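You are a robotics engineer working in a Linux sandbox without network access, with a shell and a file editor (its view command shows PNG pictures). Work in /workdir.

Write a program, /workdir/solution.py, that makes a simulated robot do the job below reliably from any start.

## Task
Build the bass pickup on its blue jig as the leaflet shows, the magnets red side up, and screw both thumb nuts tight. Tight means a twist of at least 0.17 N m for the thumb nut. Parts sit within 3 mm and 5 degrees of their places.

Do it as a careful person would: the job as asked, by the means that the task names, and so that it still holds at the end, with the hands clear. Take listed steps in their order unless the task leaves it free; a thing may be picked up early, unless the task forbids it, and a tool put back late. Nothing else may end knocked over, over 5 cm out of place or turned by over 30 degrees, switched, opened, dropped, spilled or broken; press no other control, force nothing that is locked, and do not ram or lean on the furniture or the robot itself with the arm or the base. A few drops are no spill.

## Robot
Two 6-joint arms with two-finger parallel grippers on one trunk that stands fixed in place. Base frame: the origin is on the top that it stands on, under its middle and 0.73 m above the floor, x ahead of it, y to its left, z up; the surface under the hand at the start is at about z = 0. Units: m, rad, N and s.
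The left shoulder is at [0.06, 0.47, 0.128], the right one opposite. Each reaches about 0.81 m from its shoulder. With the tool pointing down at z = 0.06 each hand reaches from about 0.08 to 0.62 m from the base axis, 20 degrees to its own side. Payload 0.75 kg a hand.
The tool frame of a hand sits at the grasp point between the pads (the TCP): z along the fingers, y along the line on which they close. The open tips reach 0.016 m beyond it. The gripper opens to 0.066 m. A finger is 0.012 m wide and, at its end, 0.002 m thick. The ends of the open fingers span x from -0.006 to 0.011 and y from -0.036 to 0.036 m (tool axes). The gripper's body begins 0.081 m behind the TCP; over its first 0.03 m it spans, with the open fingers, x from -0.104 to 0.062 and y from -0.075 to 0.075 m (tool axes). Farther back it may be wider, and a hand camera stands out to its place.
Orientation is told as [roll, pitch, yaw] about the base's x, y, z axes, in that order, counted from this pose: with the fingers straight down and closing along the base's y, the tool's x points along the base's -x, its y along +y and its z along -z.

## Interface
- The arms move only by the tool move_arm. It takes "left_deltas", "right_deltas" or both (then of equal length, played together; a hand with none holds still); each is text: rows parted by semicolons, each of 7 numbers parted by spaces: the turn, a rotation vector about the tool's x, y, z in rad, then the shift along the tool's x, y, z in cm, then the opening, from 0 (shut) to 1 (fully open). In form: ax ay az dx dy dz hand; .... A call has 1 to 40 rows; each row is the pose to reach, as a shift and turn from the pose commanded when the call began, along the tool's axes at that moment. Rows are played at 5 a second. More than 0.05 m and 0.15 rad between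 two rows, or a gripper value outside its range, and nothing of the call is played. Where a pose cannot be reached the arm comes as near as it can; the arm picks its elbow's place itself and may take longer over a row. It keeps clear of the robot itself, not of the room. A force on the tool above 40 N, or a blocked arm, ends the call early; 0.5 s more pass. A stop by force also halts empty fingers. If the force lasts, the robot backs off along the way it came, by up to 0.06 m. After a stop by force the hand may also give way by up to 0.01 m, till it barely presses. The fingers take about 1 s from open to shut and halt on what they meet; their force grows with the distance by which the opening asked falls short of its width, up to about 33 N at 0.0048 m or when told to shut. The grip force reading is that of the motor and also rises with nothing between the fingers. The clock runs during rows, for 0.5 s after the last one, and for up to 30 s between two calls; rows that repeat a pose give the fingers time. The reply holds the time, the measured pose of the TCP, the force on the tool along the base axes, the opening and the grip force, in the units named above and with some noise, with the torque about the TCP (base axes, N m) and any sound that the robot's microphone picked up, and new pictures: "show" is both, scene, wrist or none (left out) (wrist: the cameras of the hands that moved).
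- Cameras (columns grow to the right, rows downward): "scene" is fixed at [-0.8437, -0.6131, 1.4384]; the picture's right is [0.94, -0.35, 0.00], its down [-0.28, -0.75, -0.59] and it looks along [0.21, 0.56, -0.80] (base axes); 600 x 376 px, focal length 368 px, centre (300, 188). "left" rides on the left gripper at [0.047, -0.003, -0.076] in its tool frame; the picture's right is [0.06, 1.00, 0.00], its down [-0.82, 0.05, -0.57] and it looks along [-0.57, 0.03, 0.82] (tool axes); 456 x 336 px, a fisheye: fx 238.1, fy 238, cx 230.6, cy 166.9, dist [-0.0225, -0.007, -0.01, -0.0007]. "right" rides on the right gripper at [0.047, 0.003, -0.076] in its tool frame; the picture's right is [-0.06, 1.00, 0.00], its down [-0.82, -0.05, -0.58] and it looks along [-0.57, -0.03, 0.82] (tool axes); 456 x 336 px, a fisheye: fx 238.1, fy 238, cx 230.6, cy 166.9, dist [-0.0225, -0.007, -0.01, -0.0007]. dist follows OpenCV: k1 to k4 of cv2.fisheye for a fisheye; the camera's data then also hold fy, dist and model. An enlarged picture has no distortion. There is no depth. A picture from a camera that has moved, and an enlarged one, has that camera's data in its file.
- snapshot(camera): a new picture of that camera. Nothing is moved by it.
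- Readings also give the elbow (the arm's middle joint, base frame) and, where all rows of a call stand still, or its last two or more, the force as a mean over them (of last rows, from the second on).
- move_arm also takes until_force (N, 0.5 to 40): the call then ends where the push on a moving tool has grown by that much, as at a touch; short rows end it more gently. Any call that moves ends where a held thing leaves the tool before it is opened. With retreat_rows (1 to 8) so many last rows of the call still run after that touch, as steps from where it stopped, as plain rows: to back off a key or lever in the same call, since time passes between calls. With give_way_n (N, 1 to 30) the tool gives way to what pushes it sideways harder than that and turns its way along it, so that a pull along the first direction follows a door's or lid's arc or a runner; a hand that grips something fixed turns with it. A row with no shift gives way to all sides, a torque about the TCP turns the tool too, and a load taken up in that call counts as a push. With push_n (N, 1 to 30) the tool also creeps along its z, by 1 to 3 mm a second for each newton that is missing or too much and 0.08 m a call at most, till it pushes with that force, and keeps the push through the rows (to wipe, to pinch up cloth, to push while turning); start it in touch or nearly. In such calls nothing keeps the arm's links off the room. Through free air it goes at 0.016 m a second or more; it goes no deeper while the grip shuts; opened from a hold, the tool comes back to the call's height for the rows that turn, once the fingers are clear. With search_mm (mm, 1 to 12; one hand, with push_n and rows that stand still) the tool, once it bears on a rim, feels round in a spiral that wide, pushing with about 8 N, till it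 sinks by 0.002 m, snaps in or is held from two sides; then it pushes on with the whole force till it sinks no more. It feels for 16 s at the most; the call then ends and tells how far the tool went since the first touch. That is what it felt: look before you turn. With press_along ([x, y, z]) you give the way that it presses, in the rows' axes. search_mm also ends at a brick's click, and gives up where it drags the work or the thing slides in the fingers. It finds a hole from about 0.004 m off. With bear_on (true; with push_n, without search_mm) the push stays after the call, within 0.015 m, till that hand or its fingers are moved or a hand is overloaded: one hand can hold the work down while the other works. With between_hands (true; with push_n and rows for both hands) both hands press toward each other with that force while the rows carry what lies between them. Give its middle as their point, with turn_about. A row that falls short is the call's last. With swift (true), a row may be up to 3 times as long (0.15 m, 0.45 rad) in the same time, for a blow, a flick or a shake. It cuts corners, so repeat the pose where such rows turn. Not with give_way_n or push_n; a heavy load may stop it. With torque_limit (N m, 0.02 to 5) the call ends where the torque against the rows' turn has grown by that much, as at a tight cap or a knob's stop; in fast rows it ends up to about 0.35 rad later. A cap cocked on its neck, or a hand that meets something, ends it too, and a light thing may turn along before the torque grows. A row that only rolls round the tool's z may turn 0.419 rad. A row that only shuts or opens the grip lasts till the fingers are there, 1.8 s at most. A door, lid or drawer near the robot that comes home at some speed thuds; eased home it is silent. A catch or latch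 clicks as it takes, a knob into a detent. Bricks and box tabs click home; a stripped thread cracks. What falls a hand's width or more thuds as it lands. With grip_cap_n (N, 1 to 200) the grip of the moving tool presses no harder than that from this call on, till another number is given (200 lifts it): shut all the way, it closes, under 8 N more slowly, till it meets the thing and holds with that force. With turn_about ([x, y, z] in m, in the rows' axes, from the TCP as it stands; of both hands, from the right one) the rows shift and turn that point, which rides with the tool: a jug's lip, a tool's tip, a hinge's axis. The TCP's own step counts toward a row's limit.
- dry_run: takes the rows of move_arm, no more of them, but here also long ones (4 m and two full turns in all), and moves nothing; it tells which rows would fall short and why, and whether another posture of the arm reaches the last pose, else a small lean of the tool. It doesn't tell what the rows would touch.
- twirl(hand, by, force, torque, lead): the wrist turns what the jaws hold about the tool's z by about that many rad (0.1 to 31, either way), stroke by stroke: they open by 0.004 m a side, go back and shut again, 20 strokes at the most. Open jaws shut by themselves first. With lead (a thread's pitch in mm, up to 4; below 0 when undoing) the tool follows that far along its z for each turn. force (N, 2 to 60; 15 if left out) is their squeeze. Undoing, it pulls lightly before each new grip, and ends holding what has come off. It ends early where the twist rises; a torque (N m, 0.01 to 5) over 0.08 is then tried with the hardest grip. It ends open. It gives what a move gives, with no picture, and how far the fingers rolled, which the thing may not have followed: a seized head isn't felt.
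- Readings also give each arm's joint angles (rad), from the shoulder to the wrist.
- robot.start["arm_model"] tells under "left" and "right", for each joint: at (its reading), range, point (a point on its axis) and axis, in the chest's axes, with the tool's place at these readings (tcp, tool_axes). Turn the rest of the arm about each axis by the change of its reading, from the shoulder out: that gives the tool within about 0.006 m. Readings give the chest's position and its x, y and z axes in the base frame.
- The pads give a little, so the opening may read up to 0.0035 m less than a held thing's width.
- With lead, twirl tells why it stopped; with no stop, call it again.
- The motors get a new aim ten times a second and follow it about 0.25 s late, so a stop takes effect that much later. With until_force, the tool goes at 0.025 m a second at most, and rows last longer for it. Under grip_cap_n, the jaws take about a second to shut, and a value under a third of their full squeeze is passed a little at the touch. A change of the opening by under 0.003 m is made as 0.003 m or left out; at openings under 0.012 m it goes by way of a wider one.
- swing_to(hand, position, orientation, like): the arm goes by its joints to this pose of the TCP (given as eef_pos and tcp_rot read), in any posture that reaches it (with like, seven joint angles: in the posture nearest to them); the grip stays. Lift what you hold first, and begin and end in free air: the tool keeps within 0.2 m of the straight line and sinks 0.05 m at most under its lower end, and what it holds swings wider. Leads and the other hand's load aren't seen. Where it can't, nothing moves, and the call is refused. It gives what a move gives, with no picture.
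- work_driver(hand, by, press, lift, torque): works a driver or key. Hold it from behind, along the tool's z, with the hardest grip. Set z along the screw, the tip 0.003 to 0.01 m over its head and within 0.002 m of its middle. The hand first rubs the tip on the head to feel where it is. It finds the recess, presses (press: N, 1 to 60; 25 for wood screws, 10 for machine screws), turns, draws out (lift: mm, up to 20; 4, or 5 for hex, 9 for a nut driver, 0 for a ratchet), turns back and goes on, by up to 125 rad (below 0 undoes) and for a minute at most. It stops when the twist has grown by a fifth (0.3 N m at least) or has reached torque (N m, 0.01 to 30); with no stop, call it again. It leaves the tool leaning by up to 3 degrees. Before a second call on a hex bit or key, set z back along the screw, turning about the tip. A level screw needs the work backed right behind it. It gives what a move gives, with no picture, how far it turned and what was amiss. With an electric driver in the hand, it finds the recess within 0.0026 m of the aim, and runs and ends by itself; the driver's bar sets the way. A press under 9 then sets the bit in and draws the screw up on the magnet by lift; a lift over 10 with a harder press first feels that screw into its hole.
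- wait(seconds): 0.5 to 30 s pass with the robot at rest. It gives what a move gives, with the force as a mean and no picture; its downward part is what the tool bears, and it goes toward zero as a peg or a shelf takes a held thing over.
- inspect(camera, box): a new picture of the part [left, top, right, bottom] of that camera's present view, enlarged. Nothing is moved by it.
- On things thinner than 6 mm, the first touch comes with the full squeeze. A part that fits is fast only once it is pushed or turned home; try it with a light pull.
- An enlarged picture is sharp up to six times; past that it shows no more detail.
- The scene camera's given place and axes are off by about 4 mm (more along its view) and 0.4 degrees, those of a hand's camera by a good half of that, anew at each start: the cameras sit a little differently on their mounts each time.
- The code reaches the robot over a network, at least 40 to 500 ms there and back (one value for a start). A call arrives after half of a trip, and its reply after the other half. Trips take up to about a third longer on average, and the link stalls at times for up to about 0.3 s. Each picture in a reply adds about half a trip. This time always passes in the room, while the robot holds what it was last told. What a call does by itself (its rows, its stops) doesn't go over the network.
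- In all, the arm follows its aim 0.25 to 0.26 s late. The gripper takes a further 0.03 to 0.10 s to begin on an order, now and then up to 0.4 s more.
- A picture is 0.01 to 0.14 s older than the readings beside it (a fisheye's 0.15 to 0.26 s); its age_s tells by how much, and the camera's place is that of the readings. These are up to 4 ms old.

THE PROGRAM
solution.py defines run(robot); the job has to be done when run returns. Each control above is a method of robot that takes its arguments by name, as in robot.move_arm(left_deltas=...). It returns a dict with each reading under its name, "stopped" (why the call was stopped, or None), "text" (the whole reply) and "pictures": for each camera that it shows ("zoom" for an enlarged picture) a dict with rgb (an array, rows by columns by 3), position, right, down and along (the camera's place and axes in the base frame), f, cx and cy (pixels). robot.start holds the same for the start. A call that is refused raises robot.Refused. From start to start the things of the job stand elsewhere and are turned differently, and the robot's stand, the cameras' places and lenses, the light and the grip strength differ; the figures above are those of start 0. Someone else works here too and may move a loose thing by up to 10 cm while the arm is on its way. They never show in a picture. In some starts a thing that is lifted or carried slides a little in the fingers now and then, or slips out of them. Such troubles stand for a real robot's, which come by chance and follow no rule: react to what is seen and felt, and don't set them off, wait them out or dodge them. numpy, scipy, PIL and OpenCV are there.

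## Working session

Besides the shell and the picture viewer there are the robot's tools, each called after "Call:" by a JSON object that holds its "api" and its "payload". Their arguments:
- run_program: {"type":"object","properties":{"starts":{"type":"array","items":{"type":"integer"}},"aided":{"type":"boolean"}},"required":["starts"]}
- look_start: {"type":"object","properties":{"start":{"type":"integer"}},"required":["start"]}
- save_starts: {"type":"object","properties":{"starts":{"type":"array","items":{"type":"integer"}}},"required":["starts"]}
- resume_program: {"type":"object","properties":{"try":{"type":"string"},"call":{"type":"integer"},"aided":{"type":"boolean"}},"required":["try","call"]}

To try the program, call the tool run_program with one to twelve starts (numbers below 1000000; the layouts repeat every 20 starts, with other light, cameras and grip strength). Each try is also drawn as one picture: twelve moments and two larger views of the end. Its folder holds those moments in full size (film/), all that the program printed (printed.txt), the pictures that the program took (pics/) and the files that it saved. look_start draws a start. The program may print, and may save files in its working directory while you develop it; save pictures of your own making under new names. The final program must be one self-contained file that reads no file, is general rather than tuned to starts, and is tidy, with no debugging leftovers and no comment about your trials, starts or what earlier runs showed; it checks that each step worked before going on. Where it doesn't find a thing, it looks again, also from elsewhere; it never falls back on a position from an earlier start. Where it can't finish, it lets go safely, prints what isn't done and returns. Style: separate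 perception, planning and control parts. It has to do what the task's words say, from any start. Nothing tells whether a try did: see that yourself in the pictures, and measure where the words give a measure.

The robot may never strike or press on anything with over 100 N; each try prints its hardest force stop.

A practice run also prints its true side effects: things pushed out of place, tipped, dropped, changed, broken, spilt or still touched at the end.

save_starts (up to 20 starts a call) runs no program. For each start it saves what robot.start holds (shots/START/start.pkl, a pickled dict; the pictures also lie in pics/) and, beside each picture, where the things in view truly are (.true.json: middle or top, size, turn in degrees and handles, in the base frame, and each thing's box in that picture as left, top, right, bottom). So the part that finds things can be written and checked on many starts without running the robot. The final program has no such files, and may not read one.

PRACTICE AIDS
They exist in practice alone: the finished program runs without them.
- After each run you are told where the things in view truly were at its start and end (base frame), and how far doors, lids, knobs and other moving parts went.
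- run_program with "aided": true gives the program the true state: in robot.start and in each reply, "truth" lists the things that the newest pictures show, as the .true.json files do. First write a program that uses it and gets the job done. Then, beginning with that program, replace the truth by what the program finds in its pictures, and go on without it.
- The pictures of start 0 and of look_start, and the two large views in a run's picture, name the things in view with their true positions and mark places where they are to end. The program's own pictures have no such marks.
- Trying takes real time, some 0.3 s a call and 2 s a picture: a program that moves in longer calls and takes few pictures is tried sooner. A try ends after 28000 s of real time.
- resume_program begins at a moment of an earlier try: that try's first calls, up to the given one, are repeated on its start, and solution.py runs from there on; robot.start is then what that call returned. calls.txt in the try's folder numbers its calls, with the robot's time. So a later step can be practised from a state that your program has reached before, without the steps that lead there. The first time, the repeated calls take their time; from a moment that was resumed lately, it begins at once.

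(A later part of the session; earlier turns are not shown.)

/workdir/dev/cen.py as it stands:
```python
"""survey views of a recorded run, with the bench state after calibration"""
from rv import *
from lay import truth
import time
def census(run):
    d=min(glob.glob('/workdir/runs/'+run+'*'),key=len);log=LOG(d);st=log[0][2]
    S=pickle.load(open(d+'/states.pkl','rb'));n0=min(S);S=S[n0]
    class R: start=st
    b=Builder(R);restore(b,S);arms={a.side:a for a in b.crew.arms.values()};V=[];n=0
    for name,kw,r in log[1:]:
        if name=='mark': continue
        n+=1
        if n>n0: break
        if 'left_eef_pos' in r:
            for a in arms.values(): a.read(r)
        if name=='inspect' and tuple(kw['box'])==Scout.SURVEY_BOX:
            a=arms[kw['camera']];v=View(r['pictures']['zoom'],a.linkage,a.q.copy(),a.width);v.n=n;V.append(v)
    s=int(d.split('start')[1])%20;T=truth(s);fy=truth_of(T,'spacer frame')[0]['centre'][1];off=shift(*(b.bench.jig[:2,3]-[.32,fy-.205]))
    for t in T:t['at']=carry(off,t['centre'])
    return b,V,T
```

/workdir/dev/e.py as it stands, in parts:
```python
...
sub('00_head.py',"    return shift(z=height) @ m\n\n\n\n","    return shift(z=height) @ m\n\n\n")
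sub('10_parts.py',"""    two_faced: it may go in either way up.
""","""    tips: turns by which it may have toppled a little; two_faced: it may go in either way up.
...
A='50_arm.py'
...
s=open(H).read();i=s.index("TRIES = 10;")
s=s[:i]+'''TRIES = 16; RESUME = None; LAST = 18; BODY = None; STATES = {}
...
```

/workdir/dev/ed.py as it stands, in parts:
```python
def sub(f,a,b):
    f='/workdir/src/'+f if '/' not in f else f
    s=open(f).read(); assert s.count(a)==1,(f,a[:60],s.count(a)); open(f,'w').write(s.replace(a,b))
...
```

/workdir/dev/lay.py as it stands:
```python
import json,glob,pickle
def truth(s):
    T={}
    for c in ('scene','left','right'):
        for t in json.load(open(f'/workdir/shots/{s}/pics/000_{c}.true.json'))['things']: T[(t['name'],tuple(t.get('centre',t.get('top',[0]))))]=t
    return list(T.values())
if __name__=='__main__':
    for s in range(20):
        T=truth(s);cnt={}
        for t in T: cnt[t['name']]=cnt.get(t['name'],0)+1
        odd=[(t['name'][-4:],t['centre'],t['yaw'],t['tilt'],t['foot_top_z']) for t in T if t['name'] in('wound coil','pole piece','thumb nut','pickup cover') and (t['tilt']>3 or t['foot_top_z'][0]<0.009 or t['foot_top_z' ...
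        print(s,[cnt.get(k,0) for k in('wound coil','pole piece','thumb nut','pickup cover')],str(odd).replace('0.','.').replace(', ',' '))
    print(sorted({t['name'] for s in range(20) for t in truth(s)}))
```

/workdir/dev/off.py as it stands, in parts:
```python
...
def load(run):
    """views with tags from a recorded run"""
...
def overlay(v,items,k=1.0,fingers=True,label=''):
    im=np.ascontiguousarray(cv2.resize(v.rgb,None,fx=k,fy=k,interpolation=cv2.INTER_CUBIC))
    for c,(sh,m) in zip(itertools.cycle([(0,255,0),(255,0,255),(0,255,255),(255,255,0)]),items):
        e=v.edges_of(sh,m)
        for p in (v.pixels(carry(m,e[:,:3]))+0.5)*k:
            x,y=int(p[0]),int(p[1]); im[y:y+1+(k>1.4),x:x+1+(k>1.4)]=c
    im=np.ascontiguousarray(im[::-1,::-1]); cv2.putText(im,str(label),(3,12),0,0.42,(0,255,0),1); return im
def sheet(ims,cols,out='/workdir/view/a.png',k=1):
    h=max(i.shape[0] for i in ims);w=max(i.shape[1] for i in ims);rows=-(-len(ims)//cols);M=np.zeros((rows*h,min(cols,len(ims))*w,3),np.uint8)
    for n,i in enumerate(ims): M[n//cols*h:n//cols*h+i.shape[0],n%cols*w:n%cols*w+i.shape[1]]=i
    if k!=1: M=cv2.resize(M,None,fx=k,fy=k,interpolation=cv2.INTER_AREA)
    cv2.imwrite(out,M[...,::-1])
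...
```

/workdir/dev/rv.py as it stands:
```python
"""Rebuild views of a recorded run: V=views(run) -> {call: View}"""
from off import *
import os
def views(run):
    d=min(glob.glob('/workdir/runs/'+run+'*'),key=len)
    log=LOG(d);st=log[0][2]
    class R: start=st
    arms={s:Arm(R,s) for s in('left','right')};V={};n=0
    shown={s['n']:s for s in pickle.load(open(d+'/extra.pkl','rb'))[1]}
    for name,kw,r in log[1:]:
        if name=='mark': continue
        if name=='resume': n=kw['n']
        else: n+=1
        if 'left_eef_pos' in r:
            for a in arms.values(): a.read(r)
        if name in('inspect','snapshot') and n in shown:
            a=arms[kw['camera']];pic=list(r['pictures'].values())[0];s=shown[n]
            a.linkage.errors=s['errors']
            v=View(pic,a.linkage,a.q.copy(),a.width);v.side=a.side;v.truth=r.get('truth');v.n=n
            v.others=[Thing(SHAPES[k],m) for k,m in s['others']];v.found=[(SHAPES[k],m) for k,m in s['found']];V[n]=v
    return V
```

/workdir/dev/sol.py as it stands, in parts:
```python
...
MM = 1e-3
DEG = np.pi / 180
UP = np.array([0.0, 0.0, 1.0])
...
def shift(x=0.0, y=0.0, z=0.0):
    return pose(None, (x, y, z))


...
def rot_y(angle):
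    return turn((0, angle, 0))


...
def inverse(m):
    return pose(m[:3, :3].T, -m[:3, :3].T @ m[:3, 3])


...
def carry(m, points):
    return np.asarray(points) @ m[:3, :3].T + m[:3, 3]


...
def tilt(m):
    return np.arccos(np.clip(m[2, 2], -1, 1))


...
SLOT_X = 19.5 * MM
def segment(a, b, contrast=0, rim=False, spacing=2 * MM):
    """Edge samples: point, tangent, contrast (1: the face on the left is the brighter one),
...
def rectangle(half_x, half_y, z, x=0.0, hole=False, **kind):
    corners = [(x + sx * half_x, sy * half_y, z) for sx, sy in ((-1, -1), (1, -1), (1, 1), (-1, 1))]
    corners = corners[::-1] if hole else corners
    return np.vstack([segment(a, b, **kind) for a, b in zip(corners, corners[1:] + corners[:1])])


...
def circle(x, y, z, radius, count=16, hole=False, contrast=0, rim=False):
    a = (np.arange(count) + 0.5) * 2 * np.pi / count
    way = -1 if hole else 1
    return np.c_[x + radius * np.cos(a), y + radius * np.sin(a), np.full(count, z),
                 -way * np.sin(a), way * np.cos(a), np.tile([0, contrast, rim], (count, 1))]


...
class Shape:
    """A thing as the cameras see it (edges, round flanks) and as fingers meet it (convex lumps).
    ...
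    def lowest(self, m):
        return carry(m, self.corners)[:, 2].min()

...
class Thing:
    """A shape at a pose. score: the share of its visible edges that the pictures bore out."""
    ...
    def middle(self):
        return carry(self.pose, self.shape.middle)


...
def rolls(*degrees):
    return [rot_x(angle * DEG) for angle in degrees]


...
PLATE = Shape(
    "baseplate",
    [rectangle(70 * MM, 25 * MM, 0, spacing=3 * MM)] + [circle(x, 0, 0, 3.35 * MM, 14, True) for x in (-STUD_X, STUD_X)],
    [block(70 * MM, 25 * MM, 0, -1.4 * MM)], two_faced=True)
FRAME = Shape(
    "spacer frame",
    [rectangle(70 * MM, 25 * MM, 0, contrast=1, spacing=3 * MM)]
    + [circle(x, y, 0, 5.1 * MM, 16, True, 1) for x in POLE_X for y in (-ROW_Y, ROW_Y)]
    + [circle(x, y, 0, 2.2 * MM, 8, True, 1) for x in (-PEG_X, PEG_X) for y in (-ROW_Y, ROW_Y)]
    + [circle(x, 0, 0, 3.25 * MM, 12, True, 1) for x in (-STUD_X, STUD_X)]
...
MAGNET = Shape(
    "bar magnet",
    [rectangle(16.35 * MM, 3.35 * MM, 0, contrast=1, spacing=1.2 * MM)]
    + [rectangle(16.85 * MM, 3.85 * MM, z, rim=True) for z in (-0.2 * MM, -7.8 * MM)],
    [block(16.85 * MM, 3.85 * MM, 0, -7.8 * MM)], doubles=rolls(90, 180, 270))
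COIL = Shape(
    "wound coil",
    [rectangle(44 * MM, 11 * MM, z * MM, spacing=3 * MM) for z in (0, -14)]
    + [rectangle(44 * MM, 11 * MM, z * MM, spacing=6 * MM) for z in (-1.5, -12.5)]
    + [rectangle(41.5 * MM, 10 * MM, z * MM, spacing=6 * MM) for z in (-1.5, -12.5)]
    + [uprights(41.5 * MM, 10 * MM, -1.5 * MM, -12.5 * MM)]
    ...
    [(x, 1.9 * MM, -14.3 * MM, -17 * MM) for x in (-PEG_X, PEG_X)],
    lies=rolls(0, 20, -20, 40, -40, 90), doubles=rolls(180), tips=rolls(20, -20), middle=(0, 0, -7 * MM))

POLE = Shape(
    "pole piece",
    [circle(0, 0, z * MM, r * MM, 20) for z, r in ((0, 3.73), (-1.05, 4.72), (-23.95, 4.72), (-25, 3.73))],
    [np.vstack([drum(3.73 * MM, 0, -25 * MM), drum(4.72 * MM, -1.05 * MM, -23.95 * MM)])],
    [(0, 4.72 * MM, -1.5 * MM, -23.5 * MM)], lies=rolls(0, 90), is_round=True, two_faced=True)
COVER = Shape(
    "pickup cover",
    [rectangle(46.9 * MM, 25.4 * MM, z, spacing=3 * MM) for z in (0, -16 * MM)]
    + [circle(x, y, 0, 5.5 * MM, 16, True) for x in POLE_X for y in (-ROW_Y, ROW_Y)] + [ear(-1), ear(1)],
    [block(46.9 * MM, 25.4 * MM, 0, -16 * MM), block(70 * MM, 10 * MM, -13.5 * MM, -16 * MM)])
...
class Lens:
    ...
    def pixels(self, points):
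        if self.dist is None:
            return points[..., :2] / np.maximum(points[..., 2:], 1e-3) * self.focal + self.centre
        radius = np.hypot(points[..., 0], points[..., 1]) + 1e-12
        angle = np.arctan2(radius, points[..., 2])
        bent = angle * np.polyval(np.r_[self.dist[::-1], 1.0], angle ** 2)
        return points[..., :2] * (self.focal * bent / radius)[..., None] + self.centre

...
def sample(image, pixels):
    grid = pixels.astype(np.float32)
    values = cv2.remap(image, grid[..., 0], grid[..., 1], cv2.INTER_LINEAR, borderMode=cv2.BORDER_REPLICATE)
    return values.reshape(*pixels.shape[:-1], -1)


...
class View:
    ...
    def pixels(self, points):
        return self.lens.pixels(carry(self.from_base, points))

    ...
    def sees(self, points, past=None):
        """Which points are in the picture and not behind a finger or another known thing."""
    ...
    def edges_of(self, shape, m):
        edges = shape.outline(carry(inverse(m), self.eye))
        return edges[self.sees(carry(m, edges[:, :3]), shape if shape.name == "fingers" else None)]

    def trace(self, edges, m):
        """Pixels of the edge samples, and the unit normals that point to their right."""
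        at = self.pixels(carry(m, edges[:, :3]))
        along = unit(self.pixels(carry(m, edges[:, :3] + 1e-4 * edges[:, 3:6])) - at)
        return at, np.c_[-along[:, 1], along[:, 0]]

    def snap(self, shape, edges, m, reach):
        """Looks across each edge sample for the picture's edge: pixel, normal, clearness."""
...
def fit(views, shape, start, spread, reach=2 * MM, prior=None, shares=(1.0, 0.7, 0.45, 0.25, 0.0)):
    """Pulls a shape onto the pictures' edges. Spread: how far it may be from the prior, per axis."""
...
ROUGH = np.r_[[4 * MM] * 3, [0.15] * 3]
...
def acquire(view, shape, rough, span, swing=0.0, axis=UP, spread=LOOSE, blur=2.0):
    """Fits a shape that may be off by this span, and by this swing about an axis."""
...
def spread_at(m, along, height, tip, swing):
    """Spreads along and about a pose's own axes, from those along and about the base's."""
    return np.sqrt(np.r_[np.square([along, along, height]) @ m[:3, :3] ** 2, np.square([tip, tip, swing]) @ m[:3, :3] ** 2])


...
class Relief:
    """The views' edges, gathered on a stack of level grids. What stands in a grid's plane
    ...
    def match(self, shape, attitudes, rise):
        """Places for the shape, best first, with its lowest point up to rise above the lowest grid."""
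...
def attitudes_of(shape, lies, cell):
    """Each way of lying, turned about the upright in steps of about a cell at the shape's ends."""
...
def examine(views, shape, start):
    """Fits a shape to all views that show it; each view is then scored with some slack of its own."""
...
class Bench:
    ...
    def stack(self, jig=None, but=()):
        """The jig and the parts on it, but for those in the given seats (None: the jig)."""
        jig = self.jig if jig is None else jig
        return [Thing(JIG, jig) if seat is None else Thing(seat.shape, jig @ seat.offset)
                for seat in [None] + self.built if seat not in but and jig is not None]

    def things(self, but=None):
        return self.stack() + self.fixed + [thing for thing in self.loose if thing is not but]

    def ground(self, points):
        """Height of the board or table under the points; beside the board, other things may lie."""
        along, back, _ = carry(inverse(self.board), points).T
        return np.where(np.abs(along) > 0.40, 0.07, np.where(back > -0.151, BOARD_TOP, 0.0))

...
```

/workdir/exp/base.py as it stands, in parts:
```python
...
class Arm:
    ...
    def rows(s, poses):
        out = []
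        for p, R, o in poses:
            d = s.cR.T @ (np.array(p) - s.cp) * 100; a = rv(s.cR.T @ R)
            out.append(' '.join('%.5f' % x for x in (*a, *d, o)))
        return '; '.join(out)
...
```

```bash
cd /workdir/dev; mv nt.py nuts.py; rm -rf __pycache__/nt*; python3 nuts.py 022_start0 022_start2 022_start10 022_start7 | grep -v "lim 0.08 - "
```

```text
## 022_start0
633 l lim 0.08 T roll  -57.1 dp [ 0.1  0.  -0.1] w 22.6>22.2 F 33 tq -0.05>-0.15 f [-1.  1. -0.]
641 l lim 0.24 - roll  -50.4 dp [ 0.5 -1.5  0.1] w 22.9>22.6 F 33 tq 0.02>0.28 f [ 1. -2. -1.]
650 l lim 0.24 T roll  -11.7 dp [ 0.4 -0.1  0. ] w 22.6>22.9 F 32 tq 0.01>-0.16 f [-1.  1.  0.]
657 l lim 0.24 T roll   -9.4 dp [0.2 0.4 0. ] w 22.6>22.9 F 34 tq -0.04>-0.14 f [-0.  0.  1.]
736 r lim 0.08 T roll  179.3 dp [-1.1 -1.1 -0.3] w 22.9>22.9 F 33 tq -0.06>-0.04 f [-0.  0. -0.] | nut -179.0 z 66.0
745 r lim 0.24 - roll   51.2 dp [ 0.8 -0.4 -0.3] w 22.6>22.6 F 34 tq 0.06>0.18 f [0. 2. 5.] | nut  -39.0 z 66.0
754 r lim 0.24 - roll   50.7 dp [ 1.7  0.7 -1. ] w 22.6>22.6 F 33 tq 0.05>0.05 f [ 0. -1. -1.] | nut  -17.0 z 66.0
764 r lim 0.24 - roll   50.8 dp [ 1.3  0.9 -0.4] w 22.9>22.6 F 33 tq 0.02>0.19 f [1. 1. 1.]
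## 022_start2
587 l lim 0.08 T roll -198.4 dp [ 0.   0.6 -0.3] w 22.7>22.7 F 29 tq 0.03>-0.11 f [-1.  1.  1.] | nut  164.0 z 66.0
595 l lim 0.24 - roll  -50.6 dp [-1.7 -0.6  0. ] w 22.9>22.7 F 29 tq -0.03>0.14 f [-2.  2.  6.] | nut  -26.0 z 66.0
603 l lim 0.24 - roll  -51.2 dp [-1.5 -1.3 -0.6] w 22.7>22.9 F 29 tq -0.01>0.03 f [ 0. -1.  2.] | nut  -13.0 z 66.0
611 l lim 0.24 - roll  -50.8 dp [-0.7 -1.5  0.2] w 22.9>22.9 F 29 tq 0.04>0.22 f [-2. -1.  5.] | nut   -4.0 z 66.0
619 l lim 0.22 T roll  -12.2 dp [-0.2 -0.2 -0.2] w 22.4>22.9 F 29 tq -0.03>-0.05 f [-2.  2. -2.] | nut   -2.0 z 66.0
627 l lim 0.20 T roll  -15.6 dp [ 1.6  0.3 -0.1] w 22.4>22.7 F 29 tq 0.02>-0.13 f [-1.  3.  1.] | nut   -1.0 z 66.0
## 022_start10
530 l lim 0.08 T roll -211.4 dp [-0.1  0.6 -0.3] w 22.7>22.7 F 25 tq 0.02>-0.08 f [ 1. -2.  2.] | nut  152.0 z 66.0
539 l lim 0.24 - roll  -51.0 dp [-1.6 -1.3 -0.3] w 22.4>22.7 F 25 tq 0.00>0.14 f [-2. -1. -2.] | nut  -29.0 z 66.0
548 l lim 0.24 T roll  -14.1 dp [-1.7  1.3 -0.1] w 22.7>22.7 F 25 tq -0.02>-0.14 f [-0. -0.  7.] | nut   -6.0 z 66.0
556 l lim 0.24 - roll  -50.5 dp [ 0.6 -1.   0.2] w 22.7>22.7 F 25 tq -0.02>0.14 f [ 0.  1. -3.] | nut   -7.0 z 66.0
565 l lim 0.22 T roll  -32.2 dp [ 0.5 -0.7 -0.2] w 22.7>22.7 F 26 tq -0.05>-0.08 f [-0.  1.  2.] | nut   -3.0 z 66.0
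627 r lim 0.08 T roll  183.1 dp [-1.9 -1.8 -0.2] w 22.7>22.7 F 26 tq -0.04>-0.13 f [ 1.  0. -0.] | nut -174.0 z 66.0
635 r lim 0.24 T roll   23.5 dp [ 0.5 -0.2  0. ] w 22.7>22.7 F 25 tq 0.00>-0.14 f [-1. -2.  1.] | nut  -22.0 z 66.0
643 r lim 0.24 - roll   50.9 dp [1.5 0.  0.3] w 22.7>22.7 F 25 tq 0.05>0.18 f [-0. -3. -1.] | nut   -1.0 z 66.0
651 r lim 0.24 T roll   34.0 dp [ 3.8 -2.2  0.2] w 22.7>22.7 F 25 tq -0.03>-0.18 f [-1. -2.  1.] | nut   -1.0 z 66.0
## 022_start7
643 l lim 0.08 T roll -182.8 dp [-0.2  0.4 -0.3] w 22.6>22.6 F 33 tq -0.07>-0.10 f [ 0. -1.  2.] | nut -180.0 z 66.0
654 l lim 0.24 - roll  -50.9 dp [-1.  -1.2 -0.3] w 22.6>22.6 F 32 tq 0.03>0.13 f [ 1. -0.  0.] | nut  -39.0 z 66.0
663 l lim 0.24 - roll  -51.2 dp [-0.2 -1.6 -0.3] w 22.6>22.6 F 33 tq 0.07>0.07 f [ 0. -1.  1.] | nut  -11.0 z 66.0
673 l lim 0.24 - roll  -50.6 dp [ 0.  -2.  -0.3] w 22.6>22.6 F 33 tq 0.05>0.13 f [ 2. -3. -1.] | nut   -9.0 z 66.0
681 l lim 0.22 T roll  -45.2 dp [ 0.3 -2.3 -0.2] w 23.0>22.6 F 33 tq 0.05>-0.09 f [2. 1. 0.] | nut   -3.0 z 66.0
690 l lim 0.20 T roll  -12.7 dp [ 0.4 -0.3 -0.1] w 22.6>22.6 F 33 tq 0.02>-0.06 f [ 2. -2. -0.] | nut    0.0 z 66.0
```

```bash
cd /workdir/dev; cat > a.py <<'E'
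from cen import *
ims=[]
for run in ('022_start17','022_start13','022_start3'):
    b,V,T=census(run);print(run,len(V))
    P=[t for t in T if t['name']=='pole piece']
    for t in P:
        m=shift(*t['at'][:2],t['centre'][2]+0.0125)
        for v in V: v.others=b.bench.stack()+b.bench.fixed
        f=examine(V,POLE,m)
        vs=[v for v in V if len(v.edges_of(POLE,f.pose))>15]
        ap=[acquire(v,POLE,f.pose,4*MM,spread=spread_at(m,3*MM,0.3*MM,0.01,0.01)) for v in vs]
        print(np.round(t['at']*1e3),'%.2f'%f.score,np.round((f.pose-m)[:3,3]*1e3,1),' '.join('%s%.2f(%.1f %.1f)'%('LR'[int(v.linkage.shoulder[1]<0)],a.score,*(a.pose-f.pose)[:2,3]*1e3) for v,a in zip(vs,ap)))
        if f.score<0.56 and len(ims)<36:
            for v in vs[:6]:
                im=overlay(v,[(POLE,f.pose)],2);c=(np.array(im.shape[1::-1])-v.pixels(f.middle)*2).astype(int)
                ims.append(np.pad(im,((60,60),(60,60),(0,0)))[c[1]:c[1]+120,c[0]:c[0]+120])
sheet(ims,12)
E
python3 a.py
```

```text
022_start17 20
[ 290. -171.   25.] 0.62 [ 0.1  0.5 -1.1] R0.42(-0.3 -1.1) R0.75(0.3 -0.0) R0.65(0.2 0.2) R0.76(-0.2 0.0) R0.00(3.7 1.7)
[428. -96.  25.] 0.48 [ 0.2 -0.5 -0.9] R0.66(0.2 0.1) R0.68(0.3 -0.8) L0.86(-2.8 0.9) L0.78(-1.7 1.5)
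[ 245. -247.   25.] 0.57 [-1.   0.3 -0.4] R0.66(1.4 0.3) R0.63(-1.1 0.2) R0.58(-0.0 0.0) R0.79(-0.1 0.3) R0.77(1.6 -0.7) R0.64(0.9 -1.1)
[ 198. -237.   25.] 0.59 [0.1 0.6 1.2] R0.66(0.3 0.1) R0.76(-1.1 1.3) R0.72(-0.4 0.2) R0.76(1.2 -1.0)
[ 443. -172.   25.] 0.50 [-0.8 -0.3  1.7] R0.69(0.4 -0.0) R0.51(-0.6 -1.0)
[ 424. -251.   25.] 0.51 [-0.4 -1.2  1. ] R0.68(0.4 0.2) R0.48(-0.4 1.1) R0.62(0.6 -0.6)
[430. -58.  25.] 0.52 [-1.  -0.4 -3.5] R0.52(1.6 0.9) R0.53(0.5 -0.0) L0.68(-0.9 -0.0) L0.67(-0.9 -0.2)
[263. -73.  25.] 0.56 [-0.5  0.1 -2. ] R0.57(0.8 1.7) R0.63(1.4 -0.4) R0.63(0.6 -0.7) R0.75(1.0 0.0) L0.62(0.0 -0.3) L0.88(-1.1 0.6) L0.77(-0.8 0.3) L0.65(-0.1 -0.1)
022_start13 20
[ 422. -227.   25.] 0.52 [ 1.7 -0.1 -2.6] R0.68(0.2 -1.5) R0.80(0.3 -0.1) R0.58(-0.0 -0.4) R0.57(1.5 0.1)
[ 427. -178.   25.] 0.41 [ 1.2  0.  -2.6] R0.64(0.9 -0.9) R0.55(-0.0 0.1) R0.56(-0.7 0.6) R0.66(2.1 0.3)
[ 304. -266.   25.] 0.46 [ 1.4 -0.6 -2.9] R0.52(1.1 -0.5) R0.53(0.3 0.1) R0.48(0.2 0.4) R0.48(-0.0 -0.1) R0.74(1.0 -0.1) R0.48(1.5 0.1)
[ 228. -215.   25.] 0.55 [ 1.6 -0.5 -0.9] R0.54(-0.0 0.2) R0.64(-0.1 -0.1) R0.52(-0.0 -0.0) R0.77(1.0 -1.5) R0.71(0.6 -0.7)
[490. -26.  25.] 0.64 [-0.3  1.7 -1.1] L0.68(-0.0 0.6) L0.76(0.0 -0.0)
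[ 412. -299.   25.] 0.60 [ 2.2 -0.8 -3.2] R0.56(-0.1 -0.5) R0.84(0.1 0.1) R0.80(-0.9 0.2) R0.56(1.0 0.5)
[ 489. -147.   25.] 0.50 [ 1. -0. -1.] R0.60(-0.0 -0.1) R0.52(0.0 0.0)
[ 468. -260.   25.] 0.48 [ 0.6 -0.6 -1.9] R0.82(0.0 -0.0) R0.53(0.5 1.0) R0.62(3.2 0.2)
022_start3 20
[498.  68.  25.] 0.59 [0.1 0.7 0.2] R0.82(-0.9 -2.4) L0.73(-0.0 -0.1) L0.54(-0.0 0.4)
[ 214. -157.   25.] 0.63 [-0.1  0.1  0.1] R0.52(-0.3 -0.7) R0.77(0.5 0.0) R0.85(1.0 0.9) R0.77(-0.5 -0.3)
[ 151. -272.   13.] 0.63 [-0.6 -0.3 -1.7] R0.67(-1.9 0.7) R0.74(0.1 -0.1) R0.86(0.0 0.1) R0.86(-2.3 0.5)
[ 353. -378.   25.] 0.56 [-1.6 -0.   1.4] R0.67(-2.4 0.6) R0.57(0.0 -0.9) R0.74(0.5 -1.3) R0.69(-0.0 0.0)
[ 471. -326.   25.] 0.51 [-0.3 -0.4 -2.3] R0.72(-1.4 -0.3) R0.64(-0.0 -0.0) R0.49(-2.4 -0.1)
[ 284. -127.   25.] 0.50 [-0.6  0.  -1.6] R0.56(-1.4 -1.4) R0.77(-0.3 0.0) R0.66(1.6 -0.1) R0.75(1.5 -1.3) R0.77(1.0 -2.2) R0.59(1.5 1.2) R0.69(2.1 -5.3) R0.84(-0.4 -1.8)
[ 466. -184.   25.] 0.40 [-1.1 -0.3 -1.5] R0.55(-0.6 0.8) R0.47(-0.5 -1.2)
[ 490. -275.   25.] 0.48 [-0.6  0.1 -1.4] R0.79(-2.0 -0.9) R0.72(-0.8 -1.4) R0.58(-0.1 -0.0) R0.59(-2.7 -1.1)
```

View /workdir/view/a.png

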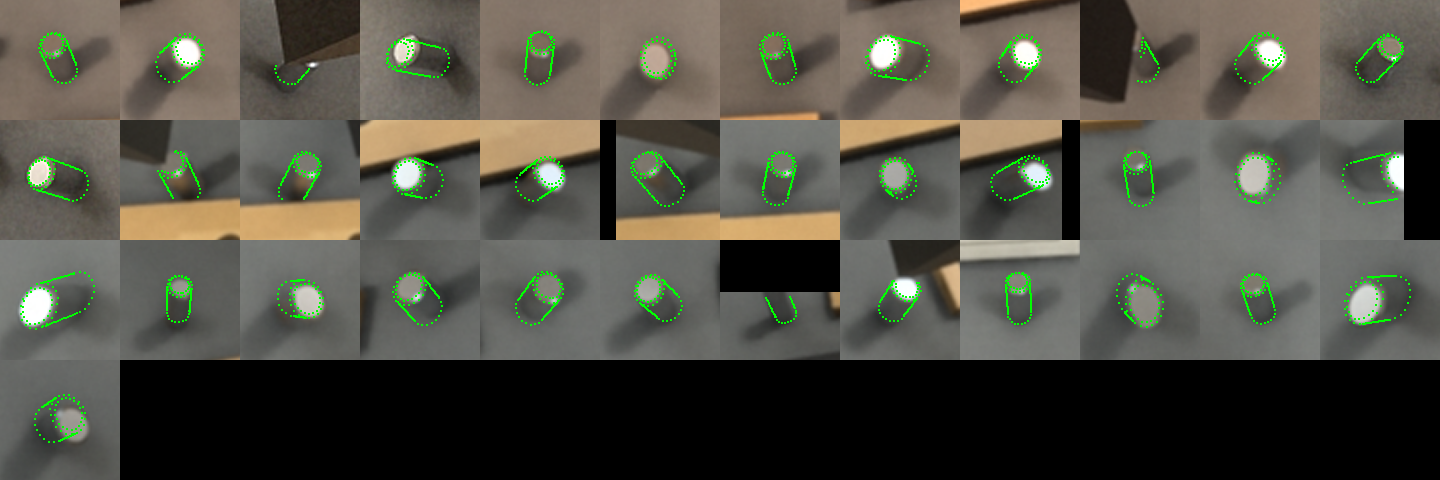

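```bash
cd /workdir; python3 - <<'E'
import sys;sys.path.insert(0,'dev')
from ed import *
sub('10_parts','lies=rolls(0, 20, -20, 40, -40, 90), doubles=rolls(180), tips=rolls(20, -20), middle=(0, 0, -7 * MM))',
 'lies=rolls(0, 20, -20, 40, -40, 90) + [rot_y(9 * DEG), rot_y(-9 * DEG)], doubles=rolls(180),\n    tips=rolls(20, -20) + [shift(x=19 * MM), shift(x=-19 * MM)], middle=(0, 0, -7 * MM))')
E
cat dev/ed.py; cat dev/lay.py; python3 build.py; cd dev; cat > cb.py <<'E'
"""cache census candidates"""
from cen import *
from multiprocessing import Pool
RUNS=['022_start%d'%s for s in (0,1,2,3,4,6,7,8,10,13,16,17)]
def job(run):
    b,V,T=census(run);out={}
    x,y=b.bench.board[:2,3];low,high=np.array([0.08,y-0.47,0]),np.array([x+0.2,y+0.42,21*MM])
    b.bench.loose=[t for t in b.bench.loose if t.shape in (FRAME,PLATE,COVER)]
    for key,shape,lies,n in (('coil',COIL,COIL.lies,20),('pole',POLE,POLE.lies[:1],50),('lying',POLE,POLE.lies[1:],30)):
        for v in V: v.others=b.bench.things()
        cell=float(np.clip(shape.radius/20,1.25*MM,2.5*MM));tallest=max(np.ptp(carry(lie,shape.corners)[:,2]) for lie in lies);border=np.array([1,1,0])*(shape.radius+3*cell)
        t=time.time();relief=Relief(V,shape.tone,low-border,high+border+UP*tallest,cell)
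        st=(Thing(shape,m) for m in relief.match(shape,attitudes_of(shape,lies,cell),high[2]-low[2]))
        out[key]=[s.pose for s in itertools.islice(filter(b.bench.admits,st),n)];out[key+'t']=time.time()-t
    return run,out
if __name__=='__main__':
    R=dict(Pool(2).map(job,RUNS));pickle.dump(R,open('/tmp/cands.pkl','wb'));print([(round(o['coilt']),round(o['polet']),round(o['lyingt'])) for o in R.values()])
E
time python3 cb.py
```

```text
def sub(f,a,b):
    f='/workdir/src/'+f if '/' not in f else f
    s=open(f).read(); assert s.count(a)==1,(f,a[:60],s.count(a)); open(f,'w').write(s.replace(a,b))
def between(f,a,b,new):
    """replace from the start of a up to (not including) b"""
    f='/workdir/src/'+f
    s=open(f).read(); assert s.count(a)==1,(f,a,s.count(a)); i=s.index(a); j=s.index(b,i) if b else len(s); open(f,'w').write(s[:i]+new+s[j:])
import json,glob,pickle
def truth(s):
    T={}
    for c in ('scene','left','right'):
        for t in json.load(open(f'/workdir/shots/{s}/pics/000_{c}.true.json'))['things']: T[(t['name'],tuple(t.get('centre',t.get('top',[0]))))]=t
    return list(T.values())
if __name__=='__main__':
    for s in range(20):
        T=truth(s);cnt={}
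        for t in T: cnt[t['name']]=cnt.get(t['name'],0)+1
        odd=[(t['name'][-4:],t['centre'],t['yaw'],t['tilt'],t['foot_top_z']) for t in T if t['name'] in('wound coil','pole piece','thumb nut','pickup cover') and (t['tilt']>3 or t['foot_top_z'][0]<0.009 or t['foot_top_z'][0]>0.014)]
        print(s,[cnt.get(k,0) for k in('wound coil','pole piece','thumb nut','pickup cover')],str(odd).replace('0.','.').replace(', ',' '))
    print(sorted({t['name'] for s in range(20) for t in truth(s)}))
[(2, 2, 2), (1, 2, 2), (2, 2, 2), (1, 2, 2), (2, 2, 2), (1, 2, 2), (2, 2, 2), (1, 2, 2), (2, 2, 2), (1, 2, 2), (2, 2, 2), (1, 2, 2)]Traceback (most recent call last):
  File "<stdin>", line 3, in <module>
  File "/workdir/dev/ed.py", line 3, in sub
    s=open(f).read(); assert s.count(a)==1,(f,a[:60],s.count(a)); open(f,'w').write(s.replace(a,b))
      ~~~~^^^
FileNotFoundError: [Errno 2] No such file or directory: '/workdir/src/10_parts'

real	0m36.341s
user	1m7.601s
sys	0m2.909s
```

```bash
cd /workdir; sed -i "s#f='/workdir/src/'+f if '/' not in f else f#f='/workdir/src/'+f.replace('.py','')+'.py' if '/' not in f else f#; s#^    f='/workdir/src/'+f\$#    f='/workdir/src/'+f.replace('.py','')+'.py'#" dev/ed.py; python3 - <<'E'
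import sys;sys.path.insert(0,'dev')
from ed import *
sub('10_parts','lies=rolls(0, 20, -20, 40, -40, 90), doubles=rolls(180), tips=rolls(20, -20), middle=(0, 0, -7 * MM))',
 'lies=rolls(0, 20, -20, 40, -40, 90) + [rot_y(9 * DEG), rot_y(-9 * DEG)], doubles=rolls(180),\n    tips=rolls(20, -20) + [shift(x=19 * MM), shift(x=-19 * MM)], middle=(0, 0, -7 * MM))')
E
python3 build.py; cd dev; python3 lay.py | cut -c1-330 | head -20; python3 cb.py; cat > a.py <<'E'
from cb import *
C=pickle.load(open('/tmp/cands.pkl','rb'))
def yellow(views,f):
    out=[]
    for v in views:
        pts=carry(f.pose,f.shape.middle+0.6*(f.shape.corners-f.shape.middle));seen=v.sees(pts)
        if seen.sum()>len(pts)/2:
            px=v.pixels(pts[seen]);ring=v.pixels(f.middle+circle(0,0,0,f.shape.radius+15*MM)[:,:3])
            a,b=(np.median(np.log((c[:,1]+8)/(c[:,2]+8))) for c in (sample(v.rgb,p[None])[0].astype(float) for p in (px,ring)))
            out.append(a-b)
    return np.median(out) if out else 0
def ex2(views,shape,start,slack,reach,shares):
    views=[v for v in views if len(v.edges_of(shape,start))>15]
    found=fit(views,shape,fit(views,shape,start,ROUGH,2.5*MM).pose,ROUGH,1.2*MM)
    res=[]
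    for sl,re,sh in zip(slack,reach,shares):
        apart=[fit([v],shape,found.pose,np.r_[[sl*MM]*3,[0.01]*3],re*MM,shares=sh) for v in views]
        n=sum(s.count for s in apart);res.append(sum(s.score*s.count for s in apart)/(n+20))
    return found,res,len(views)
def job(run):
    b,V,T=census(run);b.bench.loose=[t for t in b.bench.loose if t.shape in (FRAME,PLATE,COVER)]
    for v in V: v.others=b.bench.things()
    out={}
    for key,shape in (('coil',COIL),('pole',POLE),('lying',POLE)):
        P=np.array([t['at'] for t in T if t['name']==shape.name]);rows=[]
        for k,m in enumerate(C[run][key]):
            f,res,nv=ex2(V,shape,m,(0.7,1.5,2),(0.8,1.8,2.5),((1,0),(1,.5,0),(1,.6,.3,0)))
            rows.append(dict(k=k,res=res,nv=nv,pose=f.pose,mid=f.middle,err=np.linalg.norm(P-f.middle,axis=1).min(),who=np.linalg.norm(P-f.middle,axis=1).argmin(),y=yellow(V,f),foot=shape.lowest(f.pose)-b.bench.ground(f.middle[None])[0],back=f.middle[0]-b.bench.jig[0,3],n=len(P)))
        out[key]=rows
    return run,out
if __name__=='__main__': pickle.dump(dict(Pool(2).map(job,RUNS)),open('/tmp/ex.pkl','wb'))
E
time python3 a.py; cat > c.py <<'E'
import pickle,numpy as np
R=pickle.load(open('/tmp/ex.pkl','rb'))
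F=lambda r:'/'.join('%d'%(100*x) for x in r['res'])
for run,o in R.items():
    print(run[4:],'COIL',' '.join('#%d %s e%.0f'%(r['k'],F(r),r['err']*1e3) for r in sorted(o['coil'],key=lambda r:-r['res'][1])[:6]))
for run,o in R.items():
    t=[r for r in o['pole'] if r['err']<0.006];print(run[4:],'true',len({r['who'] for r in t}),'of',o['pole'][0]['n'],'maxrank',max(r['k'] for r in t),'worst',[F(r) for r in sorted(t,key=lambda r:r['res'][1])[:2]],'y %.2f..%.2f foot %.1f..%.1f'%(min(r['y'] for r in t),max(r['y'] for r in t),min(r['foot'] for r in t)*1e3,max(r['foot'] for r in t)*1e3))
    for key in('pole','lying'):
        print('   ',key,' '.join('%s y%.2f f%.0f e%.0f;'%(F(r),r['y'],r['foot']*1e3,r['err']*1e3) for r in sorted([r for r in o[key] if (r['err']>=0.006 or key=='lying') and r['back']<0.186],key=lambda r:-r['res'][1])[:5]))
E
python3 c.py
```

```text
0 [2, 8, 1, 1] [('coil' [.166 -.162 .015] -98.0 39 [-.003 .034]) (' nut' [.132 -.059 .013] -101.0 0 [.0 .026])]
1 [2, 8, 1, 1] [('coil' [.172 -.109 .017] 161.0 6 [.004 .031]) ('coil' [.274 -.17 .025] -9.0 0 [.016 .034]) ('iece' [.16 -.163 .013] -49.0 0 [.0 .025]) ('iece' [.157 -.238 .005] 88.0 90 [-.002 .011]) (' nut' [.136 -.02 .013] -67.0 0 [.0 .026])]
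2 [2, 7, 2, 1] [('coil' [.154 -.126 .011] 98.0 90 [.0 .022]) ('coil' [.274 -.17 .025] -9.0 0 [.016 .034])]
3 [2, 8, 1, 1] [('coil' [.162 -.222 .016] -174.0 10 [-.001 .032]) ('coil' [.287 -.23 .022] 89.0 30 [.009 .035]) ('iece' [.14 -.271 .013] 122.0 0 [.0 .025]) (' nut' [.143 .106 .013] 7.0 0 [.0 .026])]
4 [2, 8, 1, 1] [('coil' [.169 -.118 .017] -31.0 13 [-.002 .036]) ('coil' [.304 -.091 .022] 25.0 33 [.009 .036])]
5 [2, 8, 1, 1] [('coil' [.267 -.168 .025] -132.0 0 [.016 .034]) ('iece' [.162 -.099 .013] 172.0 0 [.0 .025])]
6 [2, 8, 1, 1] [('coil' [.181 -.132 .018] -171.0 5 [.005 .031]) ('coil' [.266 -.126 .024] -94.0 4 [.012 .036]) (' nut' [.156 .104 .01] 94.0 71 [-.007 .028])]
7 [2, 8, 1, 1] []
8 [2, 8, 1, 1] [('coil' [.178 -.117 .018] -65.0 9 [.005 .032])]
9 [2, 8, 1, 1] [('coil' [.184 -.155 .02] -4.0 12 [.002 .038]) ('coil' [.274 -.17 .025] -9.0 0 [.016 .034])]
10 [2, 7, 2, 1] [('coil' [.436 -.081 .021] -113.0 26 [.008 .034])]
11 [2, 8, 1, 1] [('iece' [.143 -.207 .013] 152.0 0 [.0 .025]) (' nut' [.151 .036 .013] 142.0 0 [.0 .026])]
12 [2, 8, 1, 1] [('coil' [.218 -.12 .025] -9.0 0 [.016 .034]) ('coil' [.274 -.12 .025] -9.0 0 [.016 .034]) (' nut' [.153 -.014 .013] 12.0 0 [.0 .026])]
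13 [2, 8, 1, 1] [('coil' [.15 .164 .011] 10.0 90 [.0 .022]) ('coil' [.274 -.17 .025] -9.0 0 [.016 .034])]
14 [2, 8, 1, 1] [(' nut' [.138 .177 .013] -63.0 0 [.0 .026])]
15 [2, 8, 1, 1] [('coil' [.274 -.17 .025] -9.0 0 [.016 .034]) (' nut' [.133 .048 .013] -59.0 0 [.0 .026])]
16 [2, 8, 1, 1] [('coil' [.288 -.181 .024] -77.0 19 [.008 .04]) ('coil' [.141 -.136 .009] -99.0 180 [.0 .018]) (' nut' [.156 .126 .013] -61.0 0 [.0 .026])]
17 [2, 8, 1, 1] [('coil' [.253 -.179 .021] -9.0 22 [.008 .033]) (' nut' [.122 .09 .013] 17.0 0 [.0 .026])]
18 [2, 7, 2, 1] [('coil' [.184 -.139 .019] -6.0 7 [.006 .031]) ('coil' [.274 -.17 .025] -9.0 0 [.016 .034]) ('iece' [.149 -.227 .013] -95.0 0 [.0 .025])]
19 [2, 7, 2, 1] [('coil' [.395 -.1 .026] 158.0 0 [.017 .035]) (' nut' [.145 .138 .013] -119.0 0 [.0 .026])]
[(2, 2, 2), (2, 2, 2), (2, 2, 2), (2, 2, 2), (2, 2, 2), (2, 2, 2), (2, 2, 2), (2, 2, 2), (2, 2, 2), (2, 2, 2), (2, 2, 2), (2, 2, 2)]
start0 COIL #0 87/87/87 e3 #2 64/64/64 e18 #1 64/64/65 e5 #4 49/50/50 e39 #3 43/43/43 e19 #5 41/41/42 e19
start1 COIL #1 67/79/79 e2 #0 55/60/62 e1 #10 43/51/53 e40 #3 47/48/48 e18 #2 38/42/43 e19 #6 27/30/32 e38
start2 COIL #0 87/88/88 e2 #1 63/63/63 e3 #2 59/60/60 e20 #4 38/40/40 e39 #3 39/40/40 e19 #7 34/35/36 e37
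start3 COIL #1 77/79/79 e2 #4 61/61/62 e18 #0 48/54/58 e2 #19 52/53/53 e39 #6 38/42/44 e21 #7 40/40/41 e314
start4 COIL #0 83/83/83 e2 #1 68/70/70 e3 #3 63/63/63 e17 #4 54/57/57 e20 #8 51/51/51 e40 #6 49/50/50 e35
start6 COIL #0 84/84/84 e2 #1 83/83/83 e3 #2 63/63/63 e18 #3 59/59/59 e18 #10 48/49/49 e37 #16 34/33/35 e36
start7 COIL #0 90/90/90 e2 #1 85/86/86 e2 #2 70/70/70 e19 #5 55/55/55 e38 #7 47/48/49 e17 #12 40/41/42 e37
start8 COIL #0 84/85/84 e6 #1 61/62/64 e21 #2 61/62/62 e19 #5 53/55/56 e39 #4 53/53/53 e15 #3 50/51/60 e24
start10 COIL #0 88/88/88 e4 #1 67/67/67 e3 #2 58/58/58 e22 #10 44/47/47 e35 #4 45/45/45 e19 #5 42/42/42 e20
start13 COIL #0 74/75/76 e1 #2 52/53/53 e19 #1 52/53/53 e19 #3 50/51/51 e5 #4 35/36/36 e38 #8 34/35/35 e13
start16 COIL #0 60/64/67 e1 #1 56/57/58 e4 #3 45/47/48 e19 #2 43/45/48 e19 #6 38/40/40 e18 #11 34/35/36 e38
start17 COIL #1 76/77/77 e2 #0 60/63/69 e2 #3 51/51/51 e19 #5 49/50/50 e19 #14 44/44/44 e38 #2 39/40/40 e20
start0 true 8 of 8 maxrank 41 worst ['71/71/72', '72/72/72'] y -0.01..0.01 foot -1.8..-0.5
    pole 52/52/53 y0.70 f9 e43; 51/51/52 y0.74 f14 e87; 43/51/52 y0.40 f-1 e64; 50/50/50 y-0.02 f-6 e56; 48/49/48 y0.38 f-0 e58;
    lying 68/68/68 y0.09 f5 e322; 63/65/54 y0.00 f0 e223; 55/62/62 y0.06 f-3 e258; 57/60/60 y0.06 f-6 e256; 58/59/60 y0.04 f-5 e218;
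start1 true 7 of 8 maxrank 12 worst ['53/54/56', '52/55/56'] y -0.13..0.01 foot -3.8..1.4
    pole 59/60/59 y0.15 f20 e44; 49/49/48 y0.60 f2 e153; 46/46/47 y0.06 f8 e19; 45/45/45 y0.01 f-4 e13; 40/43/44 y0.01 f-7 e218;
    lying 67/68/69 y0.06 f5 e174; 66/68/68 y0.05 f6 e165; 65/66/67 y0.05 f5 e95; 61/62/62 y0.05 f5 e104; 59/62/63 y0.00 f-4 e155;
start2 true 7 of 7 maxrank 17 worst ['64/64/64', '69/70/74'] y -0.01..0.03 foot -4.4..0.6
    pole 72/73/73 y0.00 f-0 e47; 50/51/52 y0.01 f8 e75; 49/50/50 y0.04 f3 e92; 44/49/49 y0.04 f7 e58; 46/47/48 y0.03 f-2 e42;
    lying 68/69/69 y0.06 f5 e273; 67/67/68 y0.07 f5 e264; 65/66/67 y0.06 f5 e204; 52/59/59 y0.00 f-7 e327; 51/57/58 y0.01 f-7 e328;
start3 true 8 of 8 maxrank 21 worst ['44/44/44', '51/51/55'] y -0.07..0.01 foot -4.0..1.4
    pole 55/55/55 y0.02 f-7 e66; 51/50/50 y-0.04 f24 e63; 47/48/48 y0.32 f-8 e48; 48/48/49 y-0.01 f-2 e9; 44/46/46 y0.21 f7 e78;
    lying 67/69/69 y0.05 f8 e182; 67/68/69 y0.05 f8 e190; 67/68/68 y0.07 f8 e129; 63/65/64 y0.06 f8 e135; 55/59/58 y0.00 f-2 e249;
start4 true 8 of 8 maxrank 19 worst ['52/53/57', '60/59/59'] y -0.03..0.01 foot -2.9..-0.7
    pole 51/51/51 y0.19 f-8 e15; 50/50/50 y-0.01 f-5 e48; 51/50/50 y0.62 f13 e184; 48/48/48 y-0.07 f5 e57; 45/46/46 y-0.02 f-1 e9;
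    lying 67/68/68 y0.04 f5 e59; 66/66/66 y0.08 f5 e79; 65/66/66 y0.07 f5 e73; 66/65/66 y0.05 f5 e63; 62/62/62 y-0.03 f-6 e80;
start6 true 8 of 8 maxrank 25 worst ['53/54/54', '56/56/58'] y -0.00..0.02 foot -4.2..-0.6
    pole 64/64/64 y0.71 f1 e249; 56/56/56 y0.02 f-10 e146; 54/54/54 y-0.22 f1 e165; 46/52/51 y0.11 f-4 e154; 49/51/51 y0.05 f14 e233;
    lying 69/70/71 y0.06 f4 e374; 67/67/68 y0.06 f5 e365; 65/66/66 y0.06 f6 e306; 57/58/59 y0.73 f2 e244; 54/55/55 y0.08 f5 e298;
start7 true 8 of 8 maxrank 29 worst ['54/55/56', '69/69/71'] y -0.00..0.04 foot -1.3..1.2
    pole 50/50/50 y-0.05 f-6 e64; 48/48/49 y0.37 f-4 e23; 48/48/47 y0.02 f5 e55; 45/47/48 y0.04 f8 e51; 44/46/47 y0.02 f8 e45;
    lying 68/68/68 y0.00 f-7 e57; 67/68/68 y0.08 f6 e154; 56/57/58 y0.01 f-4 e14; 57/57/57 y0.35 f-2 e18; 56/57/57 y0.26 f4 e65;
start8 true 2 of 8 maxrank 23 worst ['60/61/62', '66/70/73'] y -0.00..0.01 foot -2.3..-0.8
    pole 78/78/78 y0.01 f-0 e9; 72/76/77 y0.01 f-1 e7; 74/76/76 y-0.01 f0 e6; 69/70/70 y-0.01 f-1 e8; 65/65/65 y0.00 f1 e9;
    lying 63/65/65 y0.05 f6 e128; 60/63/64 y0.06 f5 e137; 55/56/57 y0.06 f5 e61; 55/55/55 y-0.00 f-4 e15; 54/55/55 y0.00 f-1 e174;
start10 true 7 of 7 maxrank 14 worst ['65/67/68', '65/67/67'] y -0.02..0.01 foot -2.3..-0.6
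    pole 58/57/57 y0.02 f-3 e99; 51/51/51 y0.02 f10 e80; 50/50/50 y0.32 f-7 e40; 49/49/49 y0.03 f6 e97; 48/49/48 y-0.00 f3 e14;
    lying 67/68/68 y0.06 f5 e139; 67/68/68 y0.06 f5 e139; 66/66/66 y0.06 f5 e96; 64/65/66 y0.05 f5 e102; 56/57/58 y0.06 f5 e145;
start13 true 8 of 8 maxrank 20 worst ['37/49/49', '54/55/55'] y -0.01..0.02 foot -4.0..-0.5
    pole 48/50/51 y0.01 f-4 e90; 48/49/49 y-0.02 f9 e76; 44/44/44 y-0.01 f2 e9; 44/44/42 y0.01 f-2 e10; 43/44/46 y0.01 f7 e64;
    lying 68/69/69 y0.05 f5 e323; 66/67/66 y0.05 f6 e314; 65/66/66 y0.05 f6 e257; 66/65/66 y0.05 f5 e248; 52/53/53 y0.00 f-7 e102;
start16 true 8 of 8 maxrank 17 worst ['58/59/59', '59/60/62'] y 0.00..0.03 foot -2.8..1.9
    pole 46/49/49 y0.00 f-4 e178; 47/48/51 y0.00 f11 e156; 46/46/46 y0.00 f-6 e13; 46/46/46 y-0.01 f11 e144; 47/46/47 y-0.02 f12 e133;
    lying 69/69/69 y0.06 f6 e112; 66/66/66 y0.07 f6 e60; 66/66/66 y0.06 f6 e65; 56/63/67 y0.00 f-6 e82; 57/58/57 y0.07 f5 e120;
start17 true 8 of 8 maxrank 25 worst ['39/40/41', '47/51/53'] y -0.02..0.00 foot -3.7..-0.2
    pole 54/54/54 y-0.02 f-6 e77; 53/52/52 y0.01 f-5 e66; 48/48/52 y0.02 f-4 e61; 41/46/47 y0.10 f19 e109; 36/46/49 y-0.17 f-8 e91;
    lying 65/66/66 y0.03 f5 e261; 65/66/66 y0.05 f4 e331; 66/66/68 y0.06 f5 e340; 49/49/50 y-0.02 f-0 e9; 46/49/50 y0.32 f-2 e31;
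real	1m2.457s
user	2m3.214s
sys	0m0.359s
```

```bash
cd /workdir/dev; cat > a.py <<'E'
from rv import *
RUNS=['022_start%d'%s for s in (0,2,3,4,6,7,8,10,13,16,17)]
def sides(v,m,hx,hy,z,**k):
    out=[]
    for a,b in (((-hx,-hy),(hx,-hy)),((hx,hy),(-hx,hy)),((hx,-hy),(hx,hy)),((-hx,hy),(-hx,-hy))):
        e=segment((*a,z),(*b,z),spacing=0.6*MM,**k);e=e[2:-2];e=e[v.sees(carry(m,e[:,:3]))]
        if len(e)<4: out.append(np.nan);continue
        at,n,c=v.snap(MAGNET,e,m,2.0);p0,_=v.trace(e,m);o=np.cross(e[:,3:6],UP)*1e-4
        g=((v.pixels(carry(m,e[:,:3]+o))-p0)*n).sum(1);d=((at-p0)*n).sum(1)/g*0.1
        out.append(np.median(d[c>1.5]) if (c>1.5).sum()>3 else np.nan)
    return np.array(out)
ims=[];A=[];B=[]
for run in RUNS:
    for n,v in views(run).items():
        if len(v.found)==2 and v.found[1][0] is MAGNET and v.found[0][0] is FRAME and v.width>0.009:
            F,M=v.found[0][1],v.found[1][1];rel=inverse(F)@M
            if rel[2,3]>0.003 or tilt(rel)>0.04: continue
            v.others=[];red=Shape('r',[rectangle(16.35*MM,3.35*MM,0,contrast=1,spacing=1.2*MM)],MAGNET.lumps)
            m=F@shift(np.sign(rel[0,3])*SLOT_X);f=acquire(v,red,m,1*MM,spread=np.array([1e-3,1e-3,1e-6,1e-6,1e-6,0.02]))
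            s=sides(v,f.pose,16.35*MM,3.35*MM,0,contrast=1);A.append([s[:2].mean(),s[2:].mean()])
            print(run[4:],n,'%.2f'%f.score,(inverse(m)@f.pose)[:2,3]*1e3,'width %.2f len %.2f'%tuple(A[-1]))
        if len(v.found)==1 and v.found[0][0] is MAGNET and len(ims)<6 and n%3==0: ims.append(overlay(v,[],1)); 
print(np.nanmedian(A,axis=0));sheet(ims,3)
E
python3 a.py | tail -25
```

```text
start3 201 0.89 [-0.01 -0.13] width 0.06 len -0.06
start3 203 0.92 [-0.03 -0.07] width 0.06 len 0.04
start4 156 0.98 [-0.09 -0.21] width 0.02 len -0.02
start4 173 0.99 [ 0.02 -0.1 ] width 0.02 len -0.00
start6 162 0.96 [-0.07  0.08] width 0.04 len 0.00
start6 164 0.96 [0.07 0.3 ] width 0.03 len 0.00
start6 186 0.98 [-0.01 -0.1 ] width 0.02 len 0.06
start7 167 0.97 [-0.05  0.26] width 0.02 len 0.04
start7 191 0.98 [0.17 0.33] width -0.00 len -0.00
start7 193 0.97 [-0.47  0.29] width 0.03 len -0.01
start8 200 0.94 [-0.28 -0.33] width 0.05 len 0.02
start8 223 0.95 [-0.06  0.14] width 0.06 len 0.00
start10 166 0.96 [-0.09  0.11] width 0.03 len 0.00
start10 186 0.99 [-0.35 -0.37] width 0.02 len 0.02
start13 159 0.96 [-0.07 -0.3 ] width 0.04 len -0.01
start13 177 0.97 [-0.36 -0.26] width 0.05 len 0.01
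start13 179 0.90 [-0.3  -0.56] width 0.05 len 0.02
start13 181 0.94 [-0.34 -0.47] width 0.02 len -0.07
start16 161 0.91 [-0.1  -0.05] width 0.06 len -0.02
start16 181 0.97 [-0.33 -0.36] width 0.03 len 0.06
start16 183 0.95 [ 0.26 -0.1 ] width 0.03 len 0.00
start16 185 0.92 [ 0.36 -0.05] width 0.05 len 0.02
start17 173 0.96 [-0.1  -0.47] width 0.03 len -0.01
start17 192 0.97 [-0.35  0.13] width 0.04 len -0.04
[0.03 0.  ]
```

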